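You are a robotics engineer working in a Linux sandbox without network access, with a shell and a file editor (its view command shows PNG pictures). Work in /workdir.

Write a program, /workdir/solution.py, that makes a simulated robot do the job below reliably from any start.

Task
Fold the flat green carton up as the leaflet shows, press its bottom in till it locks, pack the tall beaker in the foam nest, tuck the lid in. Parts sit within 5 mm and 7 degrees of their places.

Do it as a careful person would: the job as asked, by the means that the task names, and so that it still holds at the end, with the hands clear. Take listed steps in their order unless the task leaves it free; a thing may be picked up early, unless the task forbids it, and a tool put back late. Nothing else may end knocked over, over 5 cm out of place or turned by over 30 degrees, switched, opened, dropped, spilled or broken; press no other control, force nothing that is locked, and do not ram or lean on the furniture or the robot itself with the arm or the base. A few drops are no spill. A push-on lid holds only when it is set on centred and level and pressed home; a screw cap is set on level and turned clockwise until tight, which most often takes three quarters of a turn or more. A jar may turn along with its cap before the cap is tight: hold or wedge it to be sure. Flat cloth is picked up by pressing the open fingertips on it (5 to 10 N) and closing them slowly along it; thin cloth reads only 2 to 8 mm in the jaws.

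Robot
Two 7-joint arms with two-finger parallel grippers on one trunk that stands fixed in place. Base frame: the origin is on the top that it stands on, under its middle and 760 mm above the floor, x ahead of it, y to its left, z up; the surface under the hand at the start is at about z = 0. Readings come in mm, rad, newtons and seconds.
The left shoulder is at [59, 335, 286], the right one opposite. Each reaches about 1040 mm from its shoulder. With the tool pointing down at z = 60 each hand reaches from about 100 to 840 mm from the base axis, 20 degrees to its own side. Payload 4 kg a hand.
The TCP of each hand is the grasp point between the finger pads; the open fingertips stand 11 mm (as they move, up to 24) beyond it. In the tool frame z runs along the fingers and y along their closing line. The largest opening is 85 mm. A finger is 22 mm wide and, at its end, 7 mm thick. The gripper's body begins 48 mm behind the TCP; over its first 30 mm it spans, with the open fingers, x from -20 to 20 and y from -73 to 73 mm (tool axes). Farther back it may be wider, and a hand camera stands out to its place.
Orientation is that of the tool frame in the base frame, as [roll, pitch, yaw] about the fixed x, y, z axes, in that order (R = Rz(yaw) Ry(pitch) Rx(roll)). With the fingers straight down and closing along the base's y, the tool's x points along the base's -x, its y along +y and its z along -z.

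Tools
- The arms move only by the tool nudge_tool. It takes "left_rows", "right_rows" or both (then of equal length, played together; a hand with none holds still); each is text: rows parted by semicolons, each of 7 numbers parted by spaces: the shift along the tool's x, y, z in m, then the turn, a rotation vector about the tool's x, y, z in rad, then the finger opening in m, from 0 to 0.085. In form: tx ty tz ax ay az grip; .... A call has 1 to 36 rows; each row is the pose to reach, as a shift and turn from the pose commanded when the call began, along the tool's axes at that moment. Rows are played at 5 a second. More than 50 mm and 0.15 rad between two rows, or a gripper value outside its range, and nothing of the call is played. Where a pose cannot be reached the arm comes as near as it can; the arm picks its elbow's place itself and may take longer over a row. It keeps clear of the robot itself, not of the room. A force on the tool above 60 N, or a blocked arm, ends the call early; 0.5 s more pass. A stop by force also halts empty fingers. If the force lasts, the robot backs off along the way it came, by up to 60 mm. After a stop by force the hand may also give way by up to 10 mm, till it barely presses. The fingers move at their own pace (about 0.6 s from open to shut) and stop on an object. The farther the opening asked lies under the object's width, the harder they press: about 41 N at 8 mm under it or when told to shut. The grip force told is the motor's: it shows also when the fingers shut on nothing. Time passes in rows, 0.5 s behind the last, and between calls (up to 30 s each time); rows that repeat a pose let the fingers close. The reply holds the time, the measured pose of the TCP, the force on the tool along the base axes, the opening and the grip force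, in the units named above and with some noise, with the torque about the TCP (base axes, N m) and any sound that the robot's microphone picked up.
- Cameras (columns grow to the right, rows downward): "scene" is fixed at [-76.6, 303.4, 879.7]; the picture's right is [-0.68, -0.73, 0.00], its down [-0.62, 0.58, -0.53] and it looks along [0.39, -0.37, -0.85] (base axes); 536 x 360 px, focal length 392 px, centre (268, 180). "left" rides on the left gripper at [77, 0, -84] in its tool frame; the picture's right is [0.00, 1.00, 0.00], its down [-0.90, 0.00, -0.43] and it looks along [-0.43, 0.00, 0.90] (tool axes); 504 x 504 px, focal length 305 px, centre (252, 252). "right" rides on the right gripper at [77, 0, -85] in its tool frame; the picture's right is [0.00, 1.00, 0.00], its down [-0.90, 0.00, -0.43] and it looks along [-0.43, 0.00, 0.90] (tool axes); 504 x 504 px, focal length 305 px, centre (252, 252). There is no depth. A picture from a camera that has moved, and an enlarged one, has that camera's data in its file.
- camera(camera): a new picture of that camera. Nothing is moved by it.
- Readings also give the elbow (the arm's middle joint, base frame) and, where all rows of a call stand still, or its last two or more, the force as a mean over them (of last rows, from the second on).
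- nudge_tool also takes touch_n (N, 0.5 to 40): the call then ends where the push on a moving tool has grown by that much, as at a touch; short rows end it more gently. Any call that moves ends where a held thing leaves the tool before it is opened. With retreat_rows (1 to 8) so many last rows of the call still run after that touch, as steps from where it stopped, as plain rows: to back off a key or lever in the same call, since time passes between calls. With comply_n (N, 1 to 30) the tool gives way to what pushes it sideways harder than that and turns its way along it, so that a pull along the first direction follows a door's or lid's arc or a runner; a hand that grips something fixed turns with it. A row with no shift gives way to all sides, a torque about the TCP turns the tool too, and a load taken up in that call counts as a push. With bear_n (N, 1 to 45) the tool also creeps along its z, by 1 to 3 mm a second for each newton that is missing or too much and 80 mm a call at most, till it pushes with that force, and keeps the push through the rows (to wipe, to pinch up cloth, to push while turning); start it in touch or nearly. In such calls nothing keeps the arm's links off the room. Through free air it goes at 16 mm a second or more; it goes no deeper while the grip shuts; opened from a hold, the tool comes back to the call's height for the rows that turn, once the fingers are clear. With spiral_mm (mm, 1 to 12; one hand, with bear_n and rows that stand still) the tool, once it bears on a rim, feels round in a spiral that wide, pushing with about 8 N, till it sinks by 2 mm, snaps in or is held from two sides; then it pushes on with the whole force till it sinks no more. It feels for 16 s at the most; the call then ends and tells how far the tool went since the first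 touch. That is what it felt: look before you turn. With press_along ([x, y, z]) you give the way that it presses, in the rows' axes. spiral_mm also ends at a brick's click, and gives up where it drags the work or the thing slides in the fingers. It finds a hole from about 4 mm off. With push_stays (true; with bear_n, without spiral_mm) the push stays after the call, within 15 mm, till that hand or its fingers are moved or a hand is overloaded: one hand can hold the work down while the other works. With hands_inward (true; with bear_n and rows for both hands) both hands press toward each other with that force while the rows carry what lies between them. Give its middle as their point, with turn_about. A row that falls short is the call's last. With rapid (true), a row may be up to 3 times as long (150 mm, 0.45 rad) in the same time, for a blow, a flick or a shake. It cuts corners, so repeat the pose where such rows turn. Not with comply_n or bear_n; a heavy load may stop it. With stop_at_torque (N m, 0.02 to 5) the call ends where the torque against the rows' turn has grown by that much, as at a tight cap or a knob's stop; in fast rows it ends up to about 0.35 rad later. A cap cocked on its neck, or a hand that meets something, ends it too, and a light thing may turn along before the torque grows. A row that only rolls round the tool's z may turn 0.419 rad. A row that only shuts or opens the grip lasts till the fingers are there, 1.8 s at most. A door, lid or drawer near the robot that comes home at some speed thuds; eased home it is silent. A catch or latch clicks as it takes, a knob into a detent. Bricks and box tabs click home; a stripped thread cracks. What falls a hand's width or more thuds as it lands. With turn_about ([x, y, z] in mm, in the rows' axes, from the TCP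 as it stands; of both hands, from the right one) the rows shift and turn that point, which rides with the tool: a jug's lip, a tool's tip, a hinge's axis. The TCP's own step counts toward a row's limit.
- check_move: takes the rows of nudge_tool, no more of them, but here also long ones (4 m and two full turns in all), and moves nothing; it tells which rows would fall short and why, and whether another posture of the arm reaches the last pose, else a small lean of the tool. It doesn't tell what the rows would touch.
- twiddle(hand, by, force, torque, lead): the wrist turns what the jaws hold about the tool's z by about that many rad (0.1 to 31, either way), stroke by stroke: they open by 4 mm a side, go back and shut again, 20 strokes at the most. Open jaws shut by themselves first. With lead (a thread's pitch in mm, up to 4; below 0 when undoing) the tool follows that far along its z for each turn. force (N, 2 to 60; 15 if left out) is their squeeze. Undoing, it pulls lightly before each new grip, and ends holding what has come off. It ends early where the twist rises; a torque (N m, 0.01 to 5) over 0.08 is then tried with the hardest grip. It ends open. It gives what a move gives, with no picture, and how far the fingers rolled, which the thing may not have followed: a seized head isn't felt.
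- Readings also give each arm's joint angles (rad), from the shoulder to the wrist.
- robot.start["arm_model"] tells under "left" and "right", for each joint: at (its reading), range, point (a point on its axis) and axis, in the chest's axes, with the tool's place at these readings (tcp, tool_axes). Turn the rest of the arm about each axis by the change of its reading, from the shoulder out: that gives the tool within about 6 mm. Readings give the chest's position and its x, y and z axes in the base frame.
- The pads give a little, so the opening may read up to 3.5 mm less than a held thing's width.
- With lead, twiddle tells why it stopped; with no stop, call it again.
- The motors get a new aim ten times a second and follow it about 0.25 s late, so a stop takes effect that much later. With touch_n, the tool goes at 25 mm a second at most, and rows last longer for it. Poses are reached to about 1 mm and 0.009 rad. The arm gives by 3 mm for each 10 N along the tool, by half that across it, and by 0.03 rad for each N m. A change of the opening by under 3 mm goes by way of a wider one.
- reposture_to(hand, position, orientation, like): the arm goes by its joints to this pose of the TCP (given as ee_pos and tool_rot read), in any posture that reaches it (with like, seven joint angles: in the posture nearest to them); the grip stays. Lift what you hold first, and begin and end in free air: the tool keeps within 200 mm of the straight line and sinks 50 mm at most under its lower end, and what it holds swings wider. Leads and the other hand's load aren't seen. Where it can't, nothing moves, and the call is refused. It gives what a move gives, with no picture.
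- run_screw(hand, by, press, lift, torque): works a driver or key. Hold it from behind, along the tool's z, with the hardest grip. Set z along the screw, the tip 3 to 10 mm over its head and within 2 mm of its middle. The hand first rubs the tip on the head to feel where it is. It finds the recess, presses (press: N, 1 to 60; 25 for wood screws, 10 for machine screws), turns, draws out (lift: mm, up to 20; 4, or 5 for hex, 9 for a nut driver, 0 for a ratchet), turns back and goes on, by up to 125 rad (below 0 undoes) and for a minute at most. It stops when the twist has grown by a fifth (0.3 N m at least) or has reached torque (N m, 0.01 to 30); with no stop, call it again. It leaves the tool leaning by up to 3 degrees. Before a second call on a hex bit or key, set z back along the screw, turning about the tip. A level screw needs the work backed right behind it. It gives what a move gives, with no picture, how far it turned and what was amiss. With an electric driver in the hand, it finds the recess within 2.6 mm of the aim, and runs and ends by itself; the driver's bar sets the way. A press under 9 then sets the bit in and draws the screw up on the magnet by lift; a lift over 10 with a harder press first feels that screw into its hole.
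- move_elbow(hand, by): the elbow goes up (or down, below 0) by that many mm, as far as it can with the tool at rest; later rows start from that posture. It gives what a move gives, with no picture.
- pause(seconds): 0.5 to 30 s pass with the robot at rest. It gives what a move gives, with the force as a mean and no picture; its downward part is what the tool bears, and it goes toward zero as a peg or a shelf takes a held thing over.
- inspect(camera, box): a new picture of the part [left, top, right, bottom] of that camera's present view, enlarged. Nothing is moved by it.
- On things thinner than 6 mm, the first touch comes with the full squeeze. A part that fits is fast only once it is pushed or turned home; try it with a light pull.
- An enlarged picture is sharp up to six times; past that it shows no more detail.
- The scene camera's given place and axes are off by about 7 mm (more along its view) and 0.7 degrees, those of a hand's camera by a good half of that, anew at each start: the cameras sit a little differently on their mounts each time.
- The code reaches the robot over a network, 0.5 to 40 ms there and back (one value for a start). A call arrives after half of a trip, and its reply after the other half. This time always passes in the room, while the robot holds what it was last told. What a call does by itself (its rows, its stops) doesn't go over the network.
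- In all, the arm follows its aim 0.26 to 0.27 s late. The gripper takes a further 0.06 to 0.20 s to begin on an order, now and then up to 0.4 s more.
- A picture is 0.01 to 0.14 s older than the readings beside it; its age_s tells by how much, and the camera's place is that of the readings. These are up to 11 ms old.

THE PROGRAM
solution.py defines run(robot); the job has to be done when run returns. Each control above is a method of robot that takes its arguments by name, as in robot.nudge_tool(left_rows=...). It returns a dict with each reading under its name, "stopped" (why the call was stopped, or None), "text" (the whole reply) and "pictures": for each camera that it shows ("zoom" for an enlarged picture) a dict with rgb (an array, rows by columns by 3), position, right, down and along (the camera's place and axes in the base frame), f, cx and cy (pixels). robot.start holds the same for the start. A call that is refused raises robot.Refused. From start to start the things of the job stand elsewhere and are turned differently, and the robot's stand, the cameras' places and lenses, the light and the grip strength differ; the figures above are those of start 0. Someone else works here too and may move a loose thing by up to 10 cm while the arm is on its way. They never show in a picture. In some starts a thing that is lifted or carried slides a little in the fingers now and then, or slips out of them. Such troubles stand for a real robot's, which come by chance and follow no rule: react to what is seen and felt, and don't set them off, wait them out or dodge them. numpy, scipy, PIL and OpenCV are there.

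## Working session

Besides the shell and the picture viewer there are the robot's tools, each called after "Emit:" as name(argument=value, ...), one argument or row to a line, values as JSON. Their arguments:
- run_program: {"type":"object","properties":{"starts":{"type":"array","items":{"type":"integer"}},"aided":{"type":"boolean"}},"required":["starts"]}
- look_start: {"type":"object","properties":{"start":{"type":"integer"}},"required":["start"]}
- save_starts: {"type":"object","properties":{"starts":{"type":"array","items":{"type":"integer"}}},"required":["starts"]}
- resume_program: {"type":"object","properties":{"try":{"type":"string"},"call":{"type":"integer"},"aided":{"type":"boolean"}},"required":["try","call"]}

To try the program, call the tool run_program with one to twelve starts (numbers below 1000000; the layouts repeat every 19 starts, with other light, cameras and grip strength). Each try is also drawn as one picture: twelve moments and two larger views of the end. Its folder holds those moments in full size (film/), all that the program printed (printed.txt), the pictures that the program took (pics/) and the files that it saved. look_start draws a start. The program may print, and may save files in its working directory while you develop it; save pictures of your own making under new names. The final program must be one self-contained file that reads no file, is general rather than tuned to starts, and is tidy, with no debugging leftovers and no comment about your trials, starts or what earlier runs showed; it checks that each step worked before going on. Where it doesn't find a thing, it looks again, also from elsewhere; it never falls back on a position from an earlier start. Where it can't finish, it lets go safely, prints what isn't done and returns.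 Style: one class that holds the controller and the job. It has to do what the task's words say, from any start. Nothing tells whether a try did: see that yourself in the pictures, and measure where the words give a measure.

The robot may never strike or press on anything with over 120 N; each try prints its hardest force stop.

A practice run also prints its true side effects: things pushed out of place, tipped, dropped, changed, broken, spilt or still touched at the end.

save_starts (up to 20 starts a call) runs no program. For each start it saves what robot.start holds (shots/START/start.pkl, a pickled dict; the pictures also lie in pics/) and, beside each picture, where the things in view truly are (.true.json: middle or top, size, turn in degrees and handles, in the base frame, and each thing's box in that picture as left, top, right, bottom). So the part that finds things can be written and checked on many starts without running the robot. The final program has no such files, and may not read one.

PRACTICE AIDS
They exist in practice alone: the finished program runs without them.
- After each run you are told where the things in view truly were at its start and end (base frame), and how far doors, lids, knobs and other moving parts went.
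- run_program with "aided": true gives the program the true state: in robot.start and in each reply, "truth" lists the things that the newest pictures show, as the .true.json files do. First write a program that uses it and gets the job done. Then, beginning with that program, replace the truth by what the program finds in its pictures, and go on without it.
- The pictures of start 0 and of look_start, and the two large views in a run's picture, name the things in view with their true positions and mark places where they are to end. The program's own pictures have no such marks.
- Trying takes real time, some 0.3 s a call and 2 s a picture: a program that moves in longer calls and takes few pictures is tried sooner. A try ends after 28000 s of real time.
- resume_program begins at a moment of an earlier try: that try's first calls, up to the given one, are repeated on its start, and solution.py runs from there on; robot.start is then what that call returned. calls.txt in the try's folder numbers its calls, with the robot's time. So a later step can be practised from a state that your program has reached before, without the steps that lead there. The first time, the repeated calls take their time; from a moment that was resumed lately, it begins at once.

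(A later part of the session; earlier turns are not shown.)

```bash
cd /workdir && cat src/40_run.py src/27_see.py
```

```text
    # ------------------------------------------------------------------ the job

    def next_step(self):
        """What has to be done next, going by how things are, or None if the job is done."""
        if not self.surveyed:
            return self.survey
        folds = self.carton.angles
        if self.holding['right'] == 'carton':
            return self.stand_box if folds['tongue'] > 80 else self.fold_bottom
        if 'tipped beaker' in self.holding.values():
            return self.stand_beaker
        if self.holding['left']:
            return {'carton': self.open_tube, 'nest': self.insert_nest, 'tipped nest': self.lay_nest,
                    'beaker': self.insert_beaker}[self.holding['left']]
        if not self.standing():
            return self.pick_carton
        if 'nest' not in self.packed:
            if max(folds['dust1'], folds['dust2']) > -11 and self.tries['flare_flaps'] < 2:
                return self.flare_flaps
            return self.pick_nest if self.nest[2, 2] > 0.7 else self.pick_tipped_nest
        if 'beaker' not in self.packed:
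            ready = self.beaker[2, 2] > cos(14) and self.takes_upright(self.beaker[:3, 3])
            return self.pick_beaker if ready else self.pick_tipped_beaker
        if self.closed:
            return None
        if folds['tuck'] < 55:
            return self.bend_tuck
        return self.fold_dust_flaps if min(folds['dust1'], folds['dust2']) < 35 else self.close_lid

    def recover(self):
        """The empty hands back off and rise. Unless the carton is held, the table is looked over anew."""
        self.settle()
        for hand in HANDS:
            if self.holding[hand] and not self.holds(hand):
                self.holding[hand] = None
            if self.aim[hand][2, 3] > 380 and 'carton' not in self.holding.values():
                continue
            if not self.holding[hand]:
                wider = min(85, max(self.grip[hand], self.opening(hand) + 14))
                why = self.play({hand: [wider, wider, self.aim[hand] @ shift(-90 * Z)]}, speed=15)
                if why == self.SHORT and self.aim[hand][2, 3] > 200:
                    self.reposture(hand, self.PARK[hand])
            elif self.holding[hand] != 'carton':
                self.play({hand: [self.lifted(hand, self.aim[hand], 330)]}, speed=15)
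        self.surveyed = 'carton' in self.holding.values()

    def set_down(self, hand):
        """Lowers what a hand holds onto bare table and lets go."""
        middle = carried(self.carton.pose, (-30, 25, 0)) if self.holding[hand] == 'carton' else self.aim[hand][:3, 3]
        spots, room = self.free_spots()
        costs = 0.05 * np.linalg.norm(spots - middle, axis=1) - np.minimum(room, 150)
        options = [(cost, shift((spot - middle)[:2], 200 - self.aim[hand][2, 3]) @ self.aim[hand], None)
                   for cost, spot in zip(costs, spots)]
        above, _ = self.choose(hand, options, 0)
        self.travel(hand, above)
        self.feel(hand, shift(-175 * Z) @ above, limit=3)
        self.holding[hand] = None

    def give_up(self):
        """Lets go safely and tells what is not done."""
        for hand in HANDS:
            if self.holding[hand]:
                self.attempt(lambda: self.set_down(hand))
        self.attempt(self.recover)
        locked = self.carton is not None and self.carton.angles['tongue'] > 80
        done = {'fold the carton and lock its bottom': locked, 'put the nest in': 'nest' in self.packed,
                'put the beaker in': 'beaker' in self.packed, 'tuck the lid in': False}
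        print('Not done: %s.' % '; '.join(task for task in done if not done[task]))

    def attempt(self, step):
        """Runs a step and tells whether it worked."""
        try:
            step()
        except (RuntimeError, self.robot.Refused, ValueError, IndexError, cv2.error) as trouble:
            print('%s: %s' % (step.__name__.replace('_', ' '), trouble))
            return False
        return True

    def work(self):
        while step := self.next_step():
            self.tries[step.__name__] += 1
            if self.tries[step.__name__] > (9 if step in (self.survey, self.close_lid) else 5):
                return self.give_up()
            if not self.attempt(step):
                self.attempt(self.recover)

    # ------------------------------------------------------------------ what there is to see

    def standing(self):
        return self.carton.pose[2, 1] > 0.9

    def find_carton(self, views):
        """Looks for the flat carton or, once its bottom is locked, for the standing box."""
        if self.carton is not None and self.carton.angles['tongue'] > 80:
            stances = [model(spin(Z * yaw) @ shift(0, 49, 60.5) @ aimed(Y, Z), {**self.carton.angles, **guess})
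                       for yaw in range(0, 360, 15) for guess in self.guesses]
            return self.seek('carton', views, stances, 130, 110, (4, 4, 0.2, 0.1, 0.1, 2.5))
        flat = dict(tube=4, notched=0, hook1=0, hook2=0, tongue=0, dust1=0, dust2=0, lid=0, tuck=0)
        stances = [model(spin(Z * yaw) @ shift(65, -25, 8), flat) for yaw in range(0, 360, 15)]
        return self.seek('carton', views, stances, 4, 140, (5, 5, 0.2, 0.1, 0.1, 2.5))

    def find_nest(self, views):
        """The nest should lie on its back. If it has fallen on a side, its z axis is turned to where the hole shows."""
        spread, yaws = (3, 3, 2, 2, 2, 3), [spin(Z * yaw) for yaw in range(0, 180, 15)]
        nest = self.seek('nest', views, [model(shift(30 * Z) @ yaw) for yaw in yaws], 54, 90, spread)
        if nest.support > 0.55:
            return nest
        stances = [model(shift(NEST[up] * Z) @ yaw @ spin(90 * axis)) for yaw in yaws for up, axis in ((0, Y), (1, X))]
        nest, vote = self.seek('nest', views, stances, 98, 60, spread), 0
        for view in views:
            facing = unit((view.pose - nest.pose)[:3, 3]) @ nest.pose[:3, 2]
            pixels = project(view, carried(nest.pose, np.array([24 * RING, 39 * RING]) + np.sign(facing) * NEST[2] * Z))
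            if sample(view.clear, pixels).min() > 0.99 and sample(view.green, pixels).max() < 0.2:
                vote += facing * (np.mean(np.subtract(*sample(view.light, pixels)) < -0.08) - 0.35)
        nest.pose = nest.pose @ spin(X * 180 * (vote < 0))
        return nest

    def find_beaker(self, views):
        """The beaker may stand, lean or lie. Once its ends are told apart it is measured anew, resting on the table."""
        tipped = [model(shift(height * Z) @ spin(Z * yaw) @ spin(Y * tilt))
                  for yaw in range(0, 360, 30) for tilt, height in ((45, 50), (90, 30))]
        tries = []
        for stances, height in (([model(shift(52 * Z))], 70), (tipped, 45)):
            beaker = self.mouth_first(self.seek('beaker', views, stances, height, 55, (3, 3, 2, 4, 4, 4)), views)
            axis = beaker.pose[:3, 2]
            for rise in (axis[2], np.round(axis[2])):
                along = unit(axis * [1, 1, 0]) * np.sqrt(1 - rise ** 2) + rise * Z
                pose = placed(beaker.pose[:3, 3], aimed(along, X + Y + Z))
                pose = shift(Z * (3 - carried(pose, SHAPES['beaker'])[:, 2].min())) @ pose
                tries.append(self.measure('beaker', model(pose), views, shift(pose[:3, 3]), (3, 3, 2, 3, 3, 3)))
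        return max(tries, key=lambda thing: thing.score)

    @staticmethod
    def mouth_first(beaker, views):
        """Turns the beaker's z axis to its mouth: the other end shows an unglazed ring."""
        vote = 2 * beaker.pose[2, 2] ** 3
        for view in views:
            facing = unit((view.pose - beaker.pose)[:3, 3]) @ beaker.pose[:3, 2]
            rings = np.arange(18, 28)[:, None, None] * RING + np.sign(facing) * 46 * Z
            pixels = project(view, carried(beaker.pose, rings))
            if sample(view.clear, pixels).min() > 0.99:
                vote += facing * np.clip(np.median(sample(view.green, pixels).min(0)) / 0.1 - 1, -1, 1)
        beaker.pose = beaker.pose @ spin(X * 180 * (vote < 0))
        return beaker

    def find_things(self, views):
        """Finds the carton and, with empty hands, what is not packed yet. Returns what of that is not on the table."""
        carton, missing = self.find_carton(views), []
        if carton.support < 0.55:
            raise RuntimeError('the carton is not seen on the table')
        self.carton = carton
        for kind, find, needed in (('nest', self.find_nest, 0.55), ('beaker', self.find_beaker, 0.45)):
            if kind not in self.packed and not any(self.holding.values()):
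                thing = find(views)
                boxed = self.standing() and np.linalg.norm((thing.pose - self.box(0, 0, 0))[:2, 3]) < 60
                if thing.support < needed or boxed:
                    missing.append(kind)
                else:
                    setattr(self, kind, thing.pose)
        return missing

    def see(self, kind, guesses, views, frame, spread, needed, loose=None):
        """The best measure of a thing from these guesses. If its support is poor, the thing is sought more widely."""
        def best(scale):
            things = [self.measure(kind, guess, views, frame, np.multiply(spread, scale), loose) for guess in guesses]
            return max(things, key=lambda thing: thing.score)

        found = best(1)
        if found.support < needed + 0.2:
            wide = best(3)
            if wide.support > max(needed, found.support) + 0.15:
                found = wide
        if found.support < needed:
            raise RuntimeError('the %s is not seen where it was' % kind)
        return found

    def see_carton(self, views, state, *guesses):
        """Measures the carton. Each guess is a set of folds that it may have by now."""
        pose = self.carton.pose
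        if state in ('shared', 'held'):
            pad, middle = self.aim['right'], carried(pose, (45, 15, 0))
            middle -= pad[:3, 1] * ((middle - pad[:3, 3]) @ pad[:3, 1])
            pose = shift(middle) @ aimed(pad[:3, 1], pose[:3, 1]) @ shift(-45, -15, 0)
        pivot, spread, needed, loose = {
            'lying': (0 * Y, (4, 4, 0.2, 0.1, 0.1, 2), 0.65, dict(tube=1, notched=4, hook2=4, lid=4)),
            'lifted': (-60 * Y, (2, 2, 2, 4, 2, 2), 0.55, dict(tube=3, notched=4, lid=6, dust1=6, dust2=6, tuck=6)),
            'shared': ((45, 15, 0), (3, 2, 1.5, 2, 0.7, 3), 0.5, dict(tube=2, notched=10, hook1=5, dust1=8)),
            'held': ((45, 15, 0), (2, 1.2, 0.3, 0.2, 0.3, 3), 0.4,
                     dict(tube=1.5, notched=10, hook1=5, hook2=5, tongue=5, dust1=8, dust2=5, lid=5)),
            'standing': ((0, -60, -49), (3, 0.3, 4, 0.3, 2, 0.3), 0.5,
                         dict(tube=0.5, dust1=8, dust2=8, lid=8, tuck=8))}[state]
        self.guesses = guesses or [{}]
        cartons = [model(pose, {**self.carton.angles, **guess}) for guess in self.guesses]
        self.carton = self.see('carton', cartons, views, pose @ shift(pivot), spread, needed, loose)
        self.guesses = [{}]

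    def see_lock(self, view):
        """Seen from steeply above, a tongue that has not slipped under the notched flap leaves a gap at the notch."""
        strip = [[(across, -59, level) for across in range(-18, 19)] for level in range(-66, -36)]
        gap = np.median(sample(view.green, project(view, carried(self.carton.pose, strip))), 1).min()
        if self.carton.angles['tongue'] > 25:
            self.carton.angles['tongue'] = 91 if gap > 0.25 else 60

    def see_nest(self, views, held=False):
        frame, spread, needed = ((self.aim['left'], (2, 1, 2, 1.5, 3, 1.5), 0.2) if held
                                 else (self.nest, (4, 4, 0.7, 0.7, 0.7, 3), 0.6))
        self.nest = self.see('nest', [model(self.nest)], views, frame, spread, needed).pose

    def see_beaker(self, views, state):
        """Measures the beaker. Its glazed wall mirrors what is near, so the mouth is taken wherever that shows."""
        middle = shift(self.beaker[:3, 3])
        kind, frame, spread, needed = {'aslant': ('beaker', middle, (4, 4, 1, 3, 3, 3), 0.3),
                                       'upright': ('mouth', middle, (5, 5, 4, 0.3, 0.3, 0.3), 0.55),
                                       'held': ('mouth', self.aim['left'], (2, 0.7, 4, 1, 3, 1), 0.45)}[state]
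        self.beaker = self.see(kind, [model(self.beaker)], views, frame, spread, needed).pose

    def see_packed(self, kind, trusted=False):
        """Checks that the bluish foam, or the beaker's mouth, shows as deep in the box as it should."""
        view = self.inspect_box()
        pose = self.box(0, 0, -94 if kind == 'nest' else -59, aimed(Y, Z))
        if kind == 'nest':
            strips = [[self.box(across, front, up)[:3, 3] for across in range(-44, 45)]
                      for front, up in ((-39, -71), (-49, -20))]
            foam, wall = np.median(sample(cv2.blur(view.blue, (3, 3)), project(view, np.array(strips))), 1)
            seen = foam - wall > 0.035
        else:
            mouth = self.measure('mouth', model(pose), [view], shift(pose[:3, 3]), (2, 2, 2, 0.3, 0.3, 0.3))
            seen = mouth.support > 0.3
        if not (seen or trusted):
            raise RuntimeError('the %s is not seen in the box' % kind)
        setattr(self, kind, pose)
        self.packed.append(kind)
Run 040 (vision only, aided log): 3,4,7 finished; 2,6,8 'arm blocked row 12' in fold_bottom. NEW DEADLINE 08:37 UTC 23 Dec
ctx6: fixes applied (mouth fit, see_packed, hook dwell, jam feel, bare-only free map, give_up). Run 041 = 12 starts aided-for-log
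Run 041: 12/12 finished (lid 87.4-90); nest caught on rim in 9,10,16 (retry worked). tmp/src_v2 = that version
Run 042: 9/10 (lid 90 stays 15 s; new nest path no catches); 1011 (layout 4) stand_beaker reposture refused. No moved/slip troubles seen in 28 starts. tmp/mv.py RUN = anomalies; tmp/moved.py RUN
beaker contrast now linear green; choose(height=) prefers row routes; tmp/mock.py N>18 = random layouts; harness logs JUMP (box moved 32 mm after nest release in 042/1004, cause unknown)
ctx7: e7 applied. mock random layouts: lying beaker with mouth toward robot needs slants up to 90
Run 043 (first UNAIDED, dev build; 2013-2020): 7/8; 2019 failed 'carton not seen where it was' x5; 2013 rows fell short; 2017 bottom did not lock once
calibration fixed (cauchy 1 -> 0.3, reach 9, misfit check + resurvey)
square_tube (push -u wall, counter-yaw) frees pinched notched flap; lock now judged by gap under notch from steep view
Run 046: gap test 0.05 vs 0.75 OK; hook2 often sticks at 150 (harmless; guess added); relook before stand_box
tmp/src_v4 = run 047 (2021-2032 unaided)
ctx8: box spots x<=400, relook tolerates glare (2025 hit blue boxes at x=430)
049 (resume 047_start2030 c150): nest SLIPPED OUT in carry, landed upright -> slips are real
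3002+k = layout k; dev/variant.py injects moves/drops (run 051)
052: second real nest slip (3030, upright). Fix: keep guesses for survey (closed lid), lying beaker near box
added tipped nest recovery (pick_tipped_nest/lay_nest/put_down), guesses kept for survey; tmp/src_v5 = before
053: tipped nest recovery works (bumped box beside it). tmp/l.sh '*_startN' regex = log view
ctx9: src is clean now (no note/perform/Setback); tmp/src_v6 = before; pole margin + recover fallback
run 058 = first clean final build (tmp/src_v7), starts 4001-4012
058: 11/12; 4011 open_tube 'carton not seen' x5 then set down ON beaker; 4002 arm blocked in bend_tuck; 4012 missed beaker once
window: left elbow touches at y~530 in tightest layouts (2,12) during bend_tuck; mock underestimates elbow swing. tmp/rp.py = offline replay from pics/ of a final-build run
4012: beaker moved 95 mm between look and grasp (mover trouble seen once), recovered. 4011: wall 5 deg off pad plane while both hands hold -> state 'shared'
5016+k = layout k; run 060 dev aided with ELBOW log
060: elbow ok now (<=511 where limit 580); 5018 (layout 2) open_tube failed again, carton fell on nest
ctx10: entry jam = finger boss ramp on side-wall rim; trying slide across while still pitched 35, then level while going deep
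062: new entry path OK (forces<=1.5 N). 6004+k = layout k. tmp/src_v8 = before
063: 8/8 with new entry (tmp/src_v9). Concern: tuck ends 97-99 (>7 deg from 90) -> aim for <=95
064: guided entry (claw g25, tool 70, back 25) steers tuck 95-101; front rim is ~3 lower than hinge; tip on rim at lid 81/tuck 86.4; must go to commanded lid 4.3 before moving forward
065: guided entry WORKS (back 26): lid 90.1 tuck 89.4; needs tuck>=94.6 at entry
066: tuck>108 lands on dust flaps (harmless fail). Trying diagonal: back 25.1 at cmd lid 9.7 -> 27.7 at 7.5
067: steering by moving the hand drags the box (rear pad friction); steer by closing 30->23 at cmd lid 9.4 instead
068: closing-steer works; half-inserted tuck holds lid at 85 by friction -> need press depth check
```

```bash
cd /workdir && ls runs/080_start8023 && ls runs/080_start8023/pics | tr '\n' ' ' && awk 'NR>=170' runs/080_start8023/calls.txt | cut -c1-200 | head -150
```

```text
calls.txt
film
film.png
pics
printed.txt
solution.py
000_left.json 000_left.png 000_right.json 000_right.png 000_scene.json 000_scene.png 006_left.json 006_left.png 007_right.json 007_right.png 011_left.json 011_left.png 012_right.json 012_right.png 015_left.json 015_left.png 016_right.json 016_right.png 020_left.json 020_left.png 021_right.json 021_right.png 042_left.json 042_left.png 047_left.json 047_left.png 062_right.json 062_right.png 066_right.json 066_right.png 077_left.json 077_left.png 078_right.json 078_right.png 083_right.json 083_right.png 087_left.json 087_left.png 090_left.json 090_left.png 100_right.json 100_right.png 103_left.json 103_left.png 106_left.json 106_left.png 119_right.json 119_right.png 123_left.json 123_left.png 126_left.json 126_left.png 135_right.json 135_right.png 139_left.json 139_left.png 142_left.json 142_left.png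 148_left.json 148_left.png 169_left.json 169_left.png 178_left.json 178_left.png 181_left.json 181_left.png 191_left.json 191_left.png 203_left.json 203_left.png 206_left.json 206_left.png 223_left.json 223_left.png 224_right.json 224_right.png 228_left.json 228_left.png 229_right.json 229_right.png 232_left.json 232_left.png 233_right.json 233_right.png 237_left.json 237_left.png 238_right.json 238_right.png 243_left.json 243_left.png 247_left.json 247_left.png 263_left.json 263_left.png 264_right.json 264_right.png 268_left.json 268_left.png 269_right.json 269_right.png 272_left.json 272_left.png 273_right.json 273_right.png 277_left.json 277_left.png 278_right.json 278_right.png 282_left.json 282_left.png 285_left.json 285_left.png 293_left.json 293_left.png 294_right.json 294_right.png 297_left.json 297_left.png 298_right.json 298_right.png 301_left.json 301_left.png 302_right.json 302_right.png 305_left.json 305_left.png 306_right.json 306_right.png 311_left.json 311_left.png 331_left.json 331_left.png 332_right.json 332_right.png 336_left.json 336_left.png 337_right.json 337_right.png 340_left.json 340_left.png 341_right.json 341_right.png 344_left.json 344_left.png 345_right.json 345_right.png 351_left.json 351_left.png 354_left.json 354_left.png 361_left.json 361_left.png 362_right.json 362_right.png 366_left.json 366_left.png 367_right.json 367_right.png 370_left.json 370_left.png 371_right.json 371_right.png 376_left.json 376_left.png 377_right.json 377_right.png 382_left.json 382_left.png 387_left.json 387_left.png 401_left.json 401_left.png 402_right.json 402_right.png 407_left.json 407_left.png 408_right.json 408_right.png 411_left.json 411_left.png 412_right.json 412_right.png 416_left.json 416_left.png 417_right.json 417_right.png 423_left.json 423_left.png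 427_left.json 427_left.png 438_left.json 438_left.png 439_right.json 439_right.png 442_left.json 442_left.png 443_right.json 443_right.png 447_left.json 447_left.png 448_right.json 448_right.png 451_left.json 451_left.png 452_right.json 452_right.png 456_left.json 456_left.png 170 316.0 s camera
171 319.7 s nudge_tool
172 320.7 s pause
173 320.8 s camera
174 322.3 s nudge_tool
175 323.3 s pause
176 324.0 s nudge_tool
177 325.6 s nudge_tool
178 327.6 s nudge_tool
179 328.5 s nudge_tool
180 330.4 s nudge_tool
181 331.4 s pause
182 332.4 s pause
183 334.8 s nudge_tool
184 338.2 s nudge_tool
185 341.6 s nudge_tool
186 343.1 s nudge_tool
187 344.1 s pause
188 344.1 s camera
189 344.1 s camera
190 345.8 s nudge_tool
191 347.0 s move_elbow
192 348.0 s pause
193 348.0 s camera
194 348.0 s camera
195 349.9 s nudge_tool
196 350.9 s pause
197 350.9 s camera
198 351.0 s camera
199 353.0 s nudge_tool
200 354.3 s move_elbow
201 355.3 s pause
202 355.3 s camera
203 355.4 s camera
204 368.6 s nudge_tool
205 372.1 s nudge_tool
206 373.1 s pause
207 373.1 s camera
208 374.1 s nudge_tool
209 377.6 s nudge_tool
210 378.6 s pause
211 378.6 s camera
212 380.1 s nudge_tool
213 381.1 s pause
214 381.8 s nudge_tool
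215 384.5 s nudge_tool
216 386.6 s nudge_tool
217 387.9 s nudge_tool
218 389.7 s nudge_tool
219 390.7 s pause
220 391.7 s pause
221 394.0 s nudge_tool
222 397.4 s nudge_tool
223 400.0 s nudge_tool
224 400.7 s nudge_tool
225 401.7 s pause
226 401.7 s camera
227 401.7 s camera
228 403.6 s nudge_tool
229 404.4 s move_elbow
230 405.4 s pause
231 405.4 s camera
232 405.4 s camera
233 407.3 s nudge_tool
234 408.3 s pause
235 408.3 s camera
236 408.3 s camera
237 410.4 s nudge_tool
238 411.4 s pause
239 411.4 s camera
240 411.5 s camera
241 421.0 s nudge_tool
242 425.3 s nudge_tool
243 426.3 s pause
244 426.3 s camera
245 427.3 s nudge_tool
246 428.3 s pause
247 428.3 s camera
248 429.5 s pause
249 431.6 s nudge_tool
250 432.8 s nudge_tool
251 435.4 s nudge_tool
252 436.1 s nudge_tool
253 437.1 s pause
254 437.1 s camera
255 437.1 s camera
256 438.9 s nudge_tool
257 439.9 s pause
258 439.9 s camera
259 439.9 s camera
260 441.7 s nudge_tool
261 442.7 s pause
262 442.7 s camera
263 442.7 s camera
264 444.7 s nudge_tool
265 445.7 s pause
266 445.7 s camera
267 445.8 s camera
268 455.5 s nudge_tool
269 459.5 s nudge_tool
270 460.5 s pause
271 460.5 s camera
272 463.3 s nudge_tool
273 468.1 s nudge_tool
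274 469.1 s pause
275 470.1 s pause
276 471.2 s nudge_tool
277 472.2 s pause
278 475.4 s nudge_tool
279 476.1 s nudge_tool
280 477.1 s pause
281 478.1 s pause
282 480.2 s nudge_tool
283 484.3 s nudge_tool
284 486.1 s move_elbow
285 488.9 s nudge_tool
286 491.9 s move_elbow
287 492.7 s nudge_tool
288 494.4 s move_elbow
289 495.4 s pause
290 495.4 s camera
291 495.4 s camera
292 497.3 s nudge_tool
293 498.4 s move_elbow
294 499.4 s pause
295 499.4 s camera
296 499.4 s camera
297 501.1 s nudge_tool
298 502.1 s pause
299 502.1 s camera
300 502.2 s camera
301 504.1 s nudge_tool
302 505.1 s pause
303 505.1 s camera
304 505.1 s camera
305 511.6 s nudge_tool
306 515.8 s nudge_tool
307 517.5 s move_elbow
308 518.5 s pause
309 518.5 s camera
310 519.5 s nudge_tool
311 520.5 s pause
312 520.5 s camera
313 521.8 s pause
314 524.0 s nudge_tool
315 525.1 s nudge_tool
316 527.7 s nudge_tool
317 528.4 s nudge_tool
318 529.4 s pause
319 529.4 s camera
```

```bash
cd /workdir && sed -n 255,292p src/30_job.py; cat dev/harness.py dev/variant.py; cat tmp/rp.py
```

```text
    def box_spots(self, spots):
        """Looks at the table once more and gives each spot a cost as a place for the box."""
        self.travel('left', self.viewpoint(np.array([385, 185, 0]), (0, -0.35, -1), downward(90)[:3, 1], 440), 85)
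        self.settle()
        free = np.minimum(self.free, self.free_table([self.look('left')], glare=0.85))
        footprint = np.array([(x, y, 0) for x in np.linspace(-56, 56, 15) for y in np.linspace(-51, 51, 15)])
        room = self.room(free, spots[:, None] + footprint).min(1)
        costs = 0.05 * abs(spots - [385, 210, 0]).sum(1) - np.minimum(room, 40) - 4 * np.minimum(room, 10)
        for thing in (self.nest, self.beaker):
            costs += 0.5 * np.maximum(0, 180 - np.linalg.norm((spots - thing[:3, 3])[:, :2], axis=1))
        return costs

    def stand_box(self):
        """Sets the box down on bare table, its front to the left."""
        held = inverse(self.carton.pose) @ self.aim['right']
        spots = np.array([(x, y, 0) for x in range(340, 401, 15) for y in range(65, 290, 5)], float)
        boxes = [shift(spot + [0, 49, 60.5]) @ aimed(Y, Z) for spot in spots]
        options = [(cost, shift(Z * 15) @ box @ held, box) for cost, box in zip(self.box_spots(spots), boxes)]
        above, box = self.choose('right', options, 0, wanted=0.1)
        self.travel('left', shift(Y * (box[1, 3] - 250)) @ self.PARK['left'], 85, height=400)
        self.travel('right', placed((350, min(20, box[1, 3] - 170), 390), above), lead=0.35)
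        self.move('right', *(self.lifted('right', shift(-back * Y) @ above, 200 + back, 708)
                             for back in (120, 80, 40, 0)), speed=30)
        self.arrive('right', above, speed=20)
        self.feel('right', shift(-20 * Z) @ above, limit=2, speed=3)
        self.holding['right'] = None
        self.carton.pose = box
        self.move('right', 16, 16)
        free = shift(14 * X) @ self.aim['right']
        lean = spin(unit(np.cross(Z, self.shoulder('right') - free[:3, 3])) * 14)
        rise = [placed(free[:3, 3] + up * Z, turn @ free) for up, turn in ((30, lean), (95, lean), (170, lean @ lean))]
        self.move('right', free, 50, *rise, speed=15, turn=5)
        self.travel('right', self.PARK['right'], 85, height=380)
        self.carton.angles.update(tube=90, notched=90, hook1=90, hook2=90, tongue=90, dust1=-8)
        self.inspect_box()

    # ------------------------------------------------------------------ packing


import pickle, sys, time, traceback, copy
np.set_printoptions(precision=1, suppress=True, linewidth=200)
NAMES = {'side wall': 'tube', 'front wall': 'tube', 'other side wall': 'tube', 'notched bottom flap': 'notched',
         'first hooked bottom flap': 'hook1', 'second hooked bottom flap': 'hook2', 'bottom tongue flap': 'tongue',
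         'first dust flap': 'dust1', 'second dust flap': 'dust2', 'lid': 'lid', 'tuck flap': 'tuck'}
def short(name):
    name = name[20:]
    for key, own in (('wall', 'tube'), ('notched', 'notched'), ('first hook', 'hook1'), ('second hook', 'hook2'), ('tongue', 'tongue'),
                     ('first dust', 'dust1'), ('second dust', 'dust2'), ('lid', 'lid'), ('tuck', 'tuck')):
        if key in name: return own
LOG = None
def log(*a):
    LOG.write(' '.join(str(x) for x in a) + '\n'); LOG.flush()

class Counted:
    def __init__(s, robot, calls=0):
        s.robot, s.start, s.calls, s.Refused = robot, robot.start, calls, robot.Refused
        s.truth = robot.start.get('truth'); s.seen = {}
    def __getattr__(s, name):
        def call(**kw):
            s.calls += 1
            r = getattr(s.robot, name)(**kw)
            if 'truth' in r:
                s.truth = r['truth']
                for t in s.truth:
                    if t['name'] in ('green beaker carton', 'foam nest', 'tall beaker'):
                        old = s.seen.get(t['name']); s.seen[t['name']] = (s.calls, t['centre'], t['yaw'], t['tilt'])
                        if old and max(old[1][2], t['centre'][2]) < 66 and np.linalg.norm(np.subtract(old[1], t['centre'])) > 9:
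                            log('      JUMP', t['name'][-6:], old, s.seen[t['name']], name)
            if name not in ('camera', 'inspect'):
                if name != 'pause' and r['left_elbow'][1] > 450: log('      ELBOW', s.calls, name, np.int32(r['left_elbow']))
                extra = [l[:190] for l in r['text'].split('\n') if not l.startswith(('left_', 'right_', 't:', 'chest', 'stops so far', 'hardest press')) and 'joints allow' not in l and name != 'move_elbow' and 'as much as was asked' not in l]
                if extra or name == 'reposture_to': log('      call', s.calls, name, extra)
            return r
        return call

class Dev(Packer):
    def thing(s, name):
        return next((t for t in s.robot.truth or [] if t['name'] == name), None)
    def true_angles(s):
        return {short(t['name']): t['now'] for t in (s.robot.truth or [])[::-1] if t['name'].startswith('green beaker carton ')}
    def true_carton(s):
        b, f, n = (s.thing('green beaker carton' + k) for k in ('', ' front wall', ' notched bottom flap'))
        if b and b['tilt'] <= 1 and b['centre'][2] < 3:
            return shift(b['centre'][:2], 0) @ spin(Z * b['yaw']) @ shift(97.3, 0, 8)
        if b and b['tilt'] >= 86 and b['centre'][2] < 66:
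            a = s.true_angles().get('tube', 90)
            return shift(b['centre']) @ spin(Z * b['yaw']) @ spin(X * 90) @ shift(98 * cos(a), 0, 98.3 * sin(a))
        if f and n:
            v = unit(f['axis']); return shift(f['centre']) @ aimed(np.cross(n['axis'], v), v) @ shift(1.7 * Y)
    def note(s, tag):
        if not s.robot.truth: return
        b = s.thing('green beaker carton'); f = s.thing('green beaker carton front wall')
        log('   ', tag, 'c%d t%.0f' % (s.robot.calls, s.reading['t']), ' '.join('%s=%.0f' % kv for kv in sorted(s.true_angles().items()) if abs(kv[1]) > 2),
            b and (b['centre'], b['yaw'], b['tilt']), 'F', s.force('left'), s.force('right'), 'op', s.opening('left'), s.opening('right'),
            *[(k[5:], t['centre'], t['tilt']) for k in ('foam nest', 'tall beaker') for t in [s.thing(k)] if t and k[5:] in tag])
    def record(s, kind, views, *args, **kw):
        if not hasattr(s, 'count'): s.count = 0
        slim = [{k: (cv2.imencode('.png', x)[1] if k == 'rgb' else x) for k, x in vars(v).items() if k not in ('green', 'blue', 'light', 'clear', 'contrast', 'evidence')} for v in views]
        state = {k: copy.deepcopy(getattr(s, k)) for k in ('carton', 'nest', 'beaker', 'correction', 'table_colour', 'aim', 'grip')}
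        pickle.dump(dict(kind=kind, views=slim, args=args, kw=kw, state=state, truth=s.robot.truth and s.robot.truth[::-1], step=s.step, pose=s.true_carton(), angles=s.true_angles()),
                    open('see_%03d_%s.pkl' % (s.robot.calls, kind), 'wb'))
    def look(s, hand):
        view = Packer.look(s, hand)
        s.truths = getattr(s, 'truths', []) + list(s.robot.truth or [])
        return view
    def true_nest(s):
        t = s.thing('foam nest'); return t and shift(t['centre']) @ spin(Z * t['yaw'])
    def true_beaker(s):
        t = s.thing('tall beaker'); return t and shift(t['centre']) @ spin(Y * t['tilt'])
    def measure(s, *a, **k):
        f = Packer.measure(s, *a, **k); s.scores.append('%.2f/%.0f' % (f.support, f.score)); return f
    def seek(s, *a, **k):
        f = Packer.seek(s, *a, **k); s.scores.append('%.2f' % f.support); return f
    def compare(s, kind, method, views, *a, **kw):
        s.robot.truth = s.truths[::-1] if s.robot.truth is not None else None
        s.record(kind, views, *a, **kw); s.scores = []
        before = copy.deepcopy(s.carton.pose if kind == 'carton' else getattr(s, kind, None))
        try: return method(s, views, *a, **kw)
        finally:
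            out = []
            if kind != 'things': out += ['moved', (inverse(before) @ (s.carton.pose if kind == 'carton' else getattr(s, kind)))[:3, 3].round()]
            if kind in ('things', 'carton') and s.carton is not None:
                if s.true_carton() is not None:
                    d = inverse(s.true_carton()) @ s.carton.pose; out += ['err', d[:3, 3], turn_of(d).round()]
                t = s.true_angles()
                out += ['%s=%.0f' % (k, v) + ('(%.0f)' % t[k] if abs(t.get(k, v) - v) > 5 else '') for k, v in s.carton.angles.items()
                        if abs(t.get(k, v) - v) > 5 or any(k in g for g in a[1:])]
            if kind in ('things', 'nest') and s.nest is not None and s.true_nest() is not None:
                out += ['nest', (s.nest - s.true_nest())[:3, 3], round((heading(s.nest[:3, 0]) - heading(s.true_nest()[:3, 0]) + 90) % 180 - 90), round(angle_between(s.nest[:3, 2], Z)), s.thing('foam nest')['tilt']]
            if kind in ('things', 'beaker') and s.beaker is not None and s.true_beaker() is not None:
                out += ['beaker', (s.beaker - s.true_beaker())[:3, 3], round(angle_between(s.beaker[:3, 2], Z)), s.thing('tall beaker')['tilt']]
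            log('    see c%d' % s.robot.calls, kind[:4], *a[:1], *kw, *s.scores, *out); s.truths = []
    def find_things(s, views): return s.compare('things', Packer.find_things, views)
    def see_carton(s, views, *a, **kw): s.compare('carton', Packer.see_carton, views, *a, **kw)
    def see_nest(s, views, *a, **kw): s.compare('nest', Packer.see_nest, views, *a, **kw)
    def see_beaker(s, views, *a, **kw): s.compare('beaker', Packer.see_beaker, views, *a, **kw)
    def play(s, steps, **kw):
        why = Packer.play(s, steps, **kw)
        if why and 'short' in why: log('      SHORT', [(h, s.joints(h).round(2).tolist(), s.measured(h)[:3, 3]) for h in steps])
        return why
    def plan_pick(s, ways):
        out = Packer.plan_pick(s, ways); log('    plan', out); return out
    def attempt(s, step):
        def wrapped(): s.perform(step)
        wrapped.__name__ = step.__name__
        done = Packer.attempt(s, wrapped); s.note('after'); return done
    def perform(s, step):
        s.step = name = step.__name__
        pickle.dump({k: v for k, v in vars(s).items() if k not in ('robot', 'truths') and not callable(v)} | dict(calls=s.robot.calls, truth=s.robot.truth), open('ckpt_%03d_%s.pkl' % (s.robot.calls, name), 'wb'))
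        log(name, 'call', s.robot.calls, 't', s.reading['t'])
        if name == UNTIL or (s.setbacks >= MOST and name != 'recover'): raise KeyboardInterrupt
        try: step()
        except Exception as e:
            if type(e) is not RuntimeError and not isinstance(e, s.robot.Refused): log(traceback.format_exc())
            log('SETBACK c%d' % s.robot.calls, str(e)[:200]); s.note('fail nest beaker'); s.setbacks += 1; raise

def run(robot):
    global LOG
    LOG = open('log.txt', 'w')
    if RESUME:
        state = pickle.load(open('/workdir/runs/' + RESUME, 'rb'))
        p = Dev.__new__(Dev); p.robot = Counted(robot, state.pop('calls')); p.robot.truth = state.pop('truth'); vars(p).update(state)
        if 't' in robot.start and 'left_ee_pos' in robot.start: p.reading = robot.start
        p.tries[p.step] -= 1
    else:
        p = Dev(Counted(robot))
    p.setbacks = 0; p.truths = []; p.scores = []
    variant(p)
    try:
        if RESUME and p.step == 'recover': p.attempt(p.recover)
        p.work()
    except KeyboardInterrupt: pass
    except Exception as e: log(traceback.format_exc()); print(repr(e)[:200])
    p.finished = p.surveyed and p.next_step() is None
    if p.finished and p.robot.truth:
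        p.note('closed'); p.reading = p.robot.pause(seconds=15); p.look('left')
    p.note('end nest beaker'); log('FINISHED' if p.finished else 'UNFINISHED', p.reading['t'])
import os
def variant(p):
    vars(p).setdefault('guesses', [{}]); vars(p).setdefault('surveyed', False); vars(p).setdefault('closed', False)
    if RESUME: return
    plan = PLANS.get(int(os.getcwd().split('start')[-1]), {})
    log('variant', plan)
    perform, travel = p.perform, p.travel
    def fake_perform(step):
        name = step.__name__
        what = plan.get(name, [None])[0] if plan.get(name) else None
        p.drop = None
        if what:
            plan[name].pop(0); log('  INJECT', name, what)
            if what[0] == 'move':
                if what[1] == 'carton': p.carton.pose = shift(*what[2], 0) @ p.carton.pose
                else: setattr(p, what[1], shift(*what[2], 0) @ getattr(p, what[1]))
            if what[0] == 'drop': p.drop = what
            if what[0] == 'blind': p.blind = what[1]
            if what[0] == 'quit':
                p.step = 'give_up'; p.give_up(); raise KeyboardInterrupt
        perform(step)
    def fake_travel(hand, goal, *a, **k):
        if getattr(p, 'drop', None) and p.holding[hand]:
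            _, part = p.drop; p.drop = None
            poses = p.route(hand, goal, k.get('height', 300), k.get('lead', 1))[0]
            p.move(hand, *poses[:max(1, int(len(poses) * part))], turn=8.5)
            grip = p.grip[hand]; p.play({hand: [85] * 3 + [grip] * 4})
            raise RuntimeError('dropped')
        travel(hand, goal, *a, **k)
    see_carton = p.see_carton
    def fake_see(views, state, *g):
        if getattr(p, 'blind', None) == state: p.blind = None; raise RuntimeError('blinded')
        see_carton(views, state, *g)
    p.perform, p.travel, p.see_carton = fake_perform, fake_travel, fake_see
PLANS = {
 5021: dict(open_tube=[('blind','shared')]),
 5022: dict(open_tube=[('quit',)]),
}
exec(open('/workdir/tmp/k.py').read())
def replay(run):
    k=int(run.split('start')[1]); p=packer(k%19); P=f'/workdir/runs/{run}/pics/'
    names=sorted(f.split('/')[-1][:-4] for f in glob.glob(P+'*.png') if not f.split('/')[-1].startswith('000'))
    def view(name,opening=85):
        j=json.load(open(P+name+'.json')); j=j.get('camera_data',j); g=lambda *ks: next(j[k] for k in ks if k in j)
        given=shift(g('position'))@aimed(g('along','forward'),np.array(g('down'),float)); hand=name.split('_')[1]
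        v=SimpleNamespace(hand=hand,rgb=np.asarray(Image.open(P+name+'.png').convert('RGB')),given=given,focal=g('f'),centre=np.array([g('cx'),g('cy')])-.5,opening=opening)
        p.aim[hand]=given@inverse(p.MOUNT)
        return p.develop(v) if hand in p.table_colour else v
    views=[view(n) for n in names[:8]]
    for own in (views[::2],views[1::2]):
        p.balance(own); p.calibrate([p.develop(v) for v in own])
    return p,view,[p.develop(v) for v in views],names
```

```bash
cd /workdir && cat tmp/mp.py && P=runs/080_start8023/pics && python tmp/mp.py tmp/a.png 4 1.3 $P/203_left.png $P/206_left.png $P/223_left.png $P/228_left.png $P/243_left.png $P/247_left.png $P/263_left.png $P/268_left.png $P/272_left.png $P/277_left.png $P/282_left.png $P/285_left.png
```

```text
import sys, glob, numpy as np
from PIL import Image, ImageDraw
# usage: mp.py out cols gain files...
out, cols, gain = sys.argv[1], int(sys.argv[2]), float(sys.argv[3])
fs = sys.argv[4:]
ims=[Image.open(f).convert('RGB') for f in fs]
W=max(i.width for i in ims); H=max(i.height for i in ims)
M=Image.new('RGB',(W*cols,H*((len(ims)+cols-1)//cols)))
for j,(f,im) in enumerate(zip(fs,ims)):
    im=Image.fromarray((255*(np.asarray(im)/255.)**(1/gain)).astype('uint8'))
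    ImageDraw.Draw(im).text((4,4),f.split('/')[-1][:-4],fill=(255,255,0))
    M.paste(im,((j%cols)*W,(j//cols)*H))
M.save(out)
```

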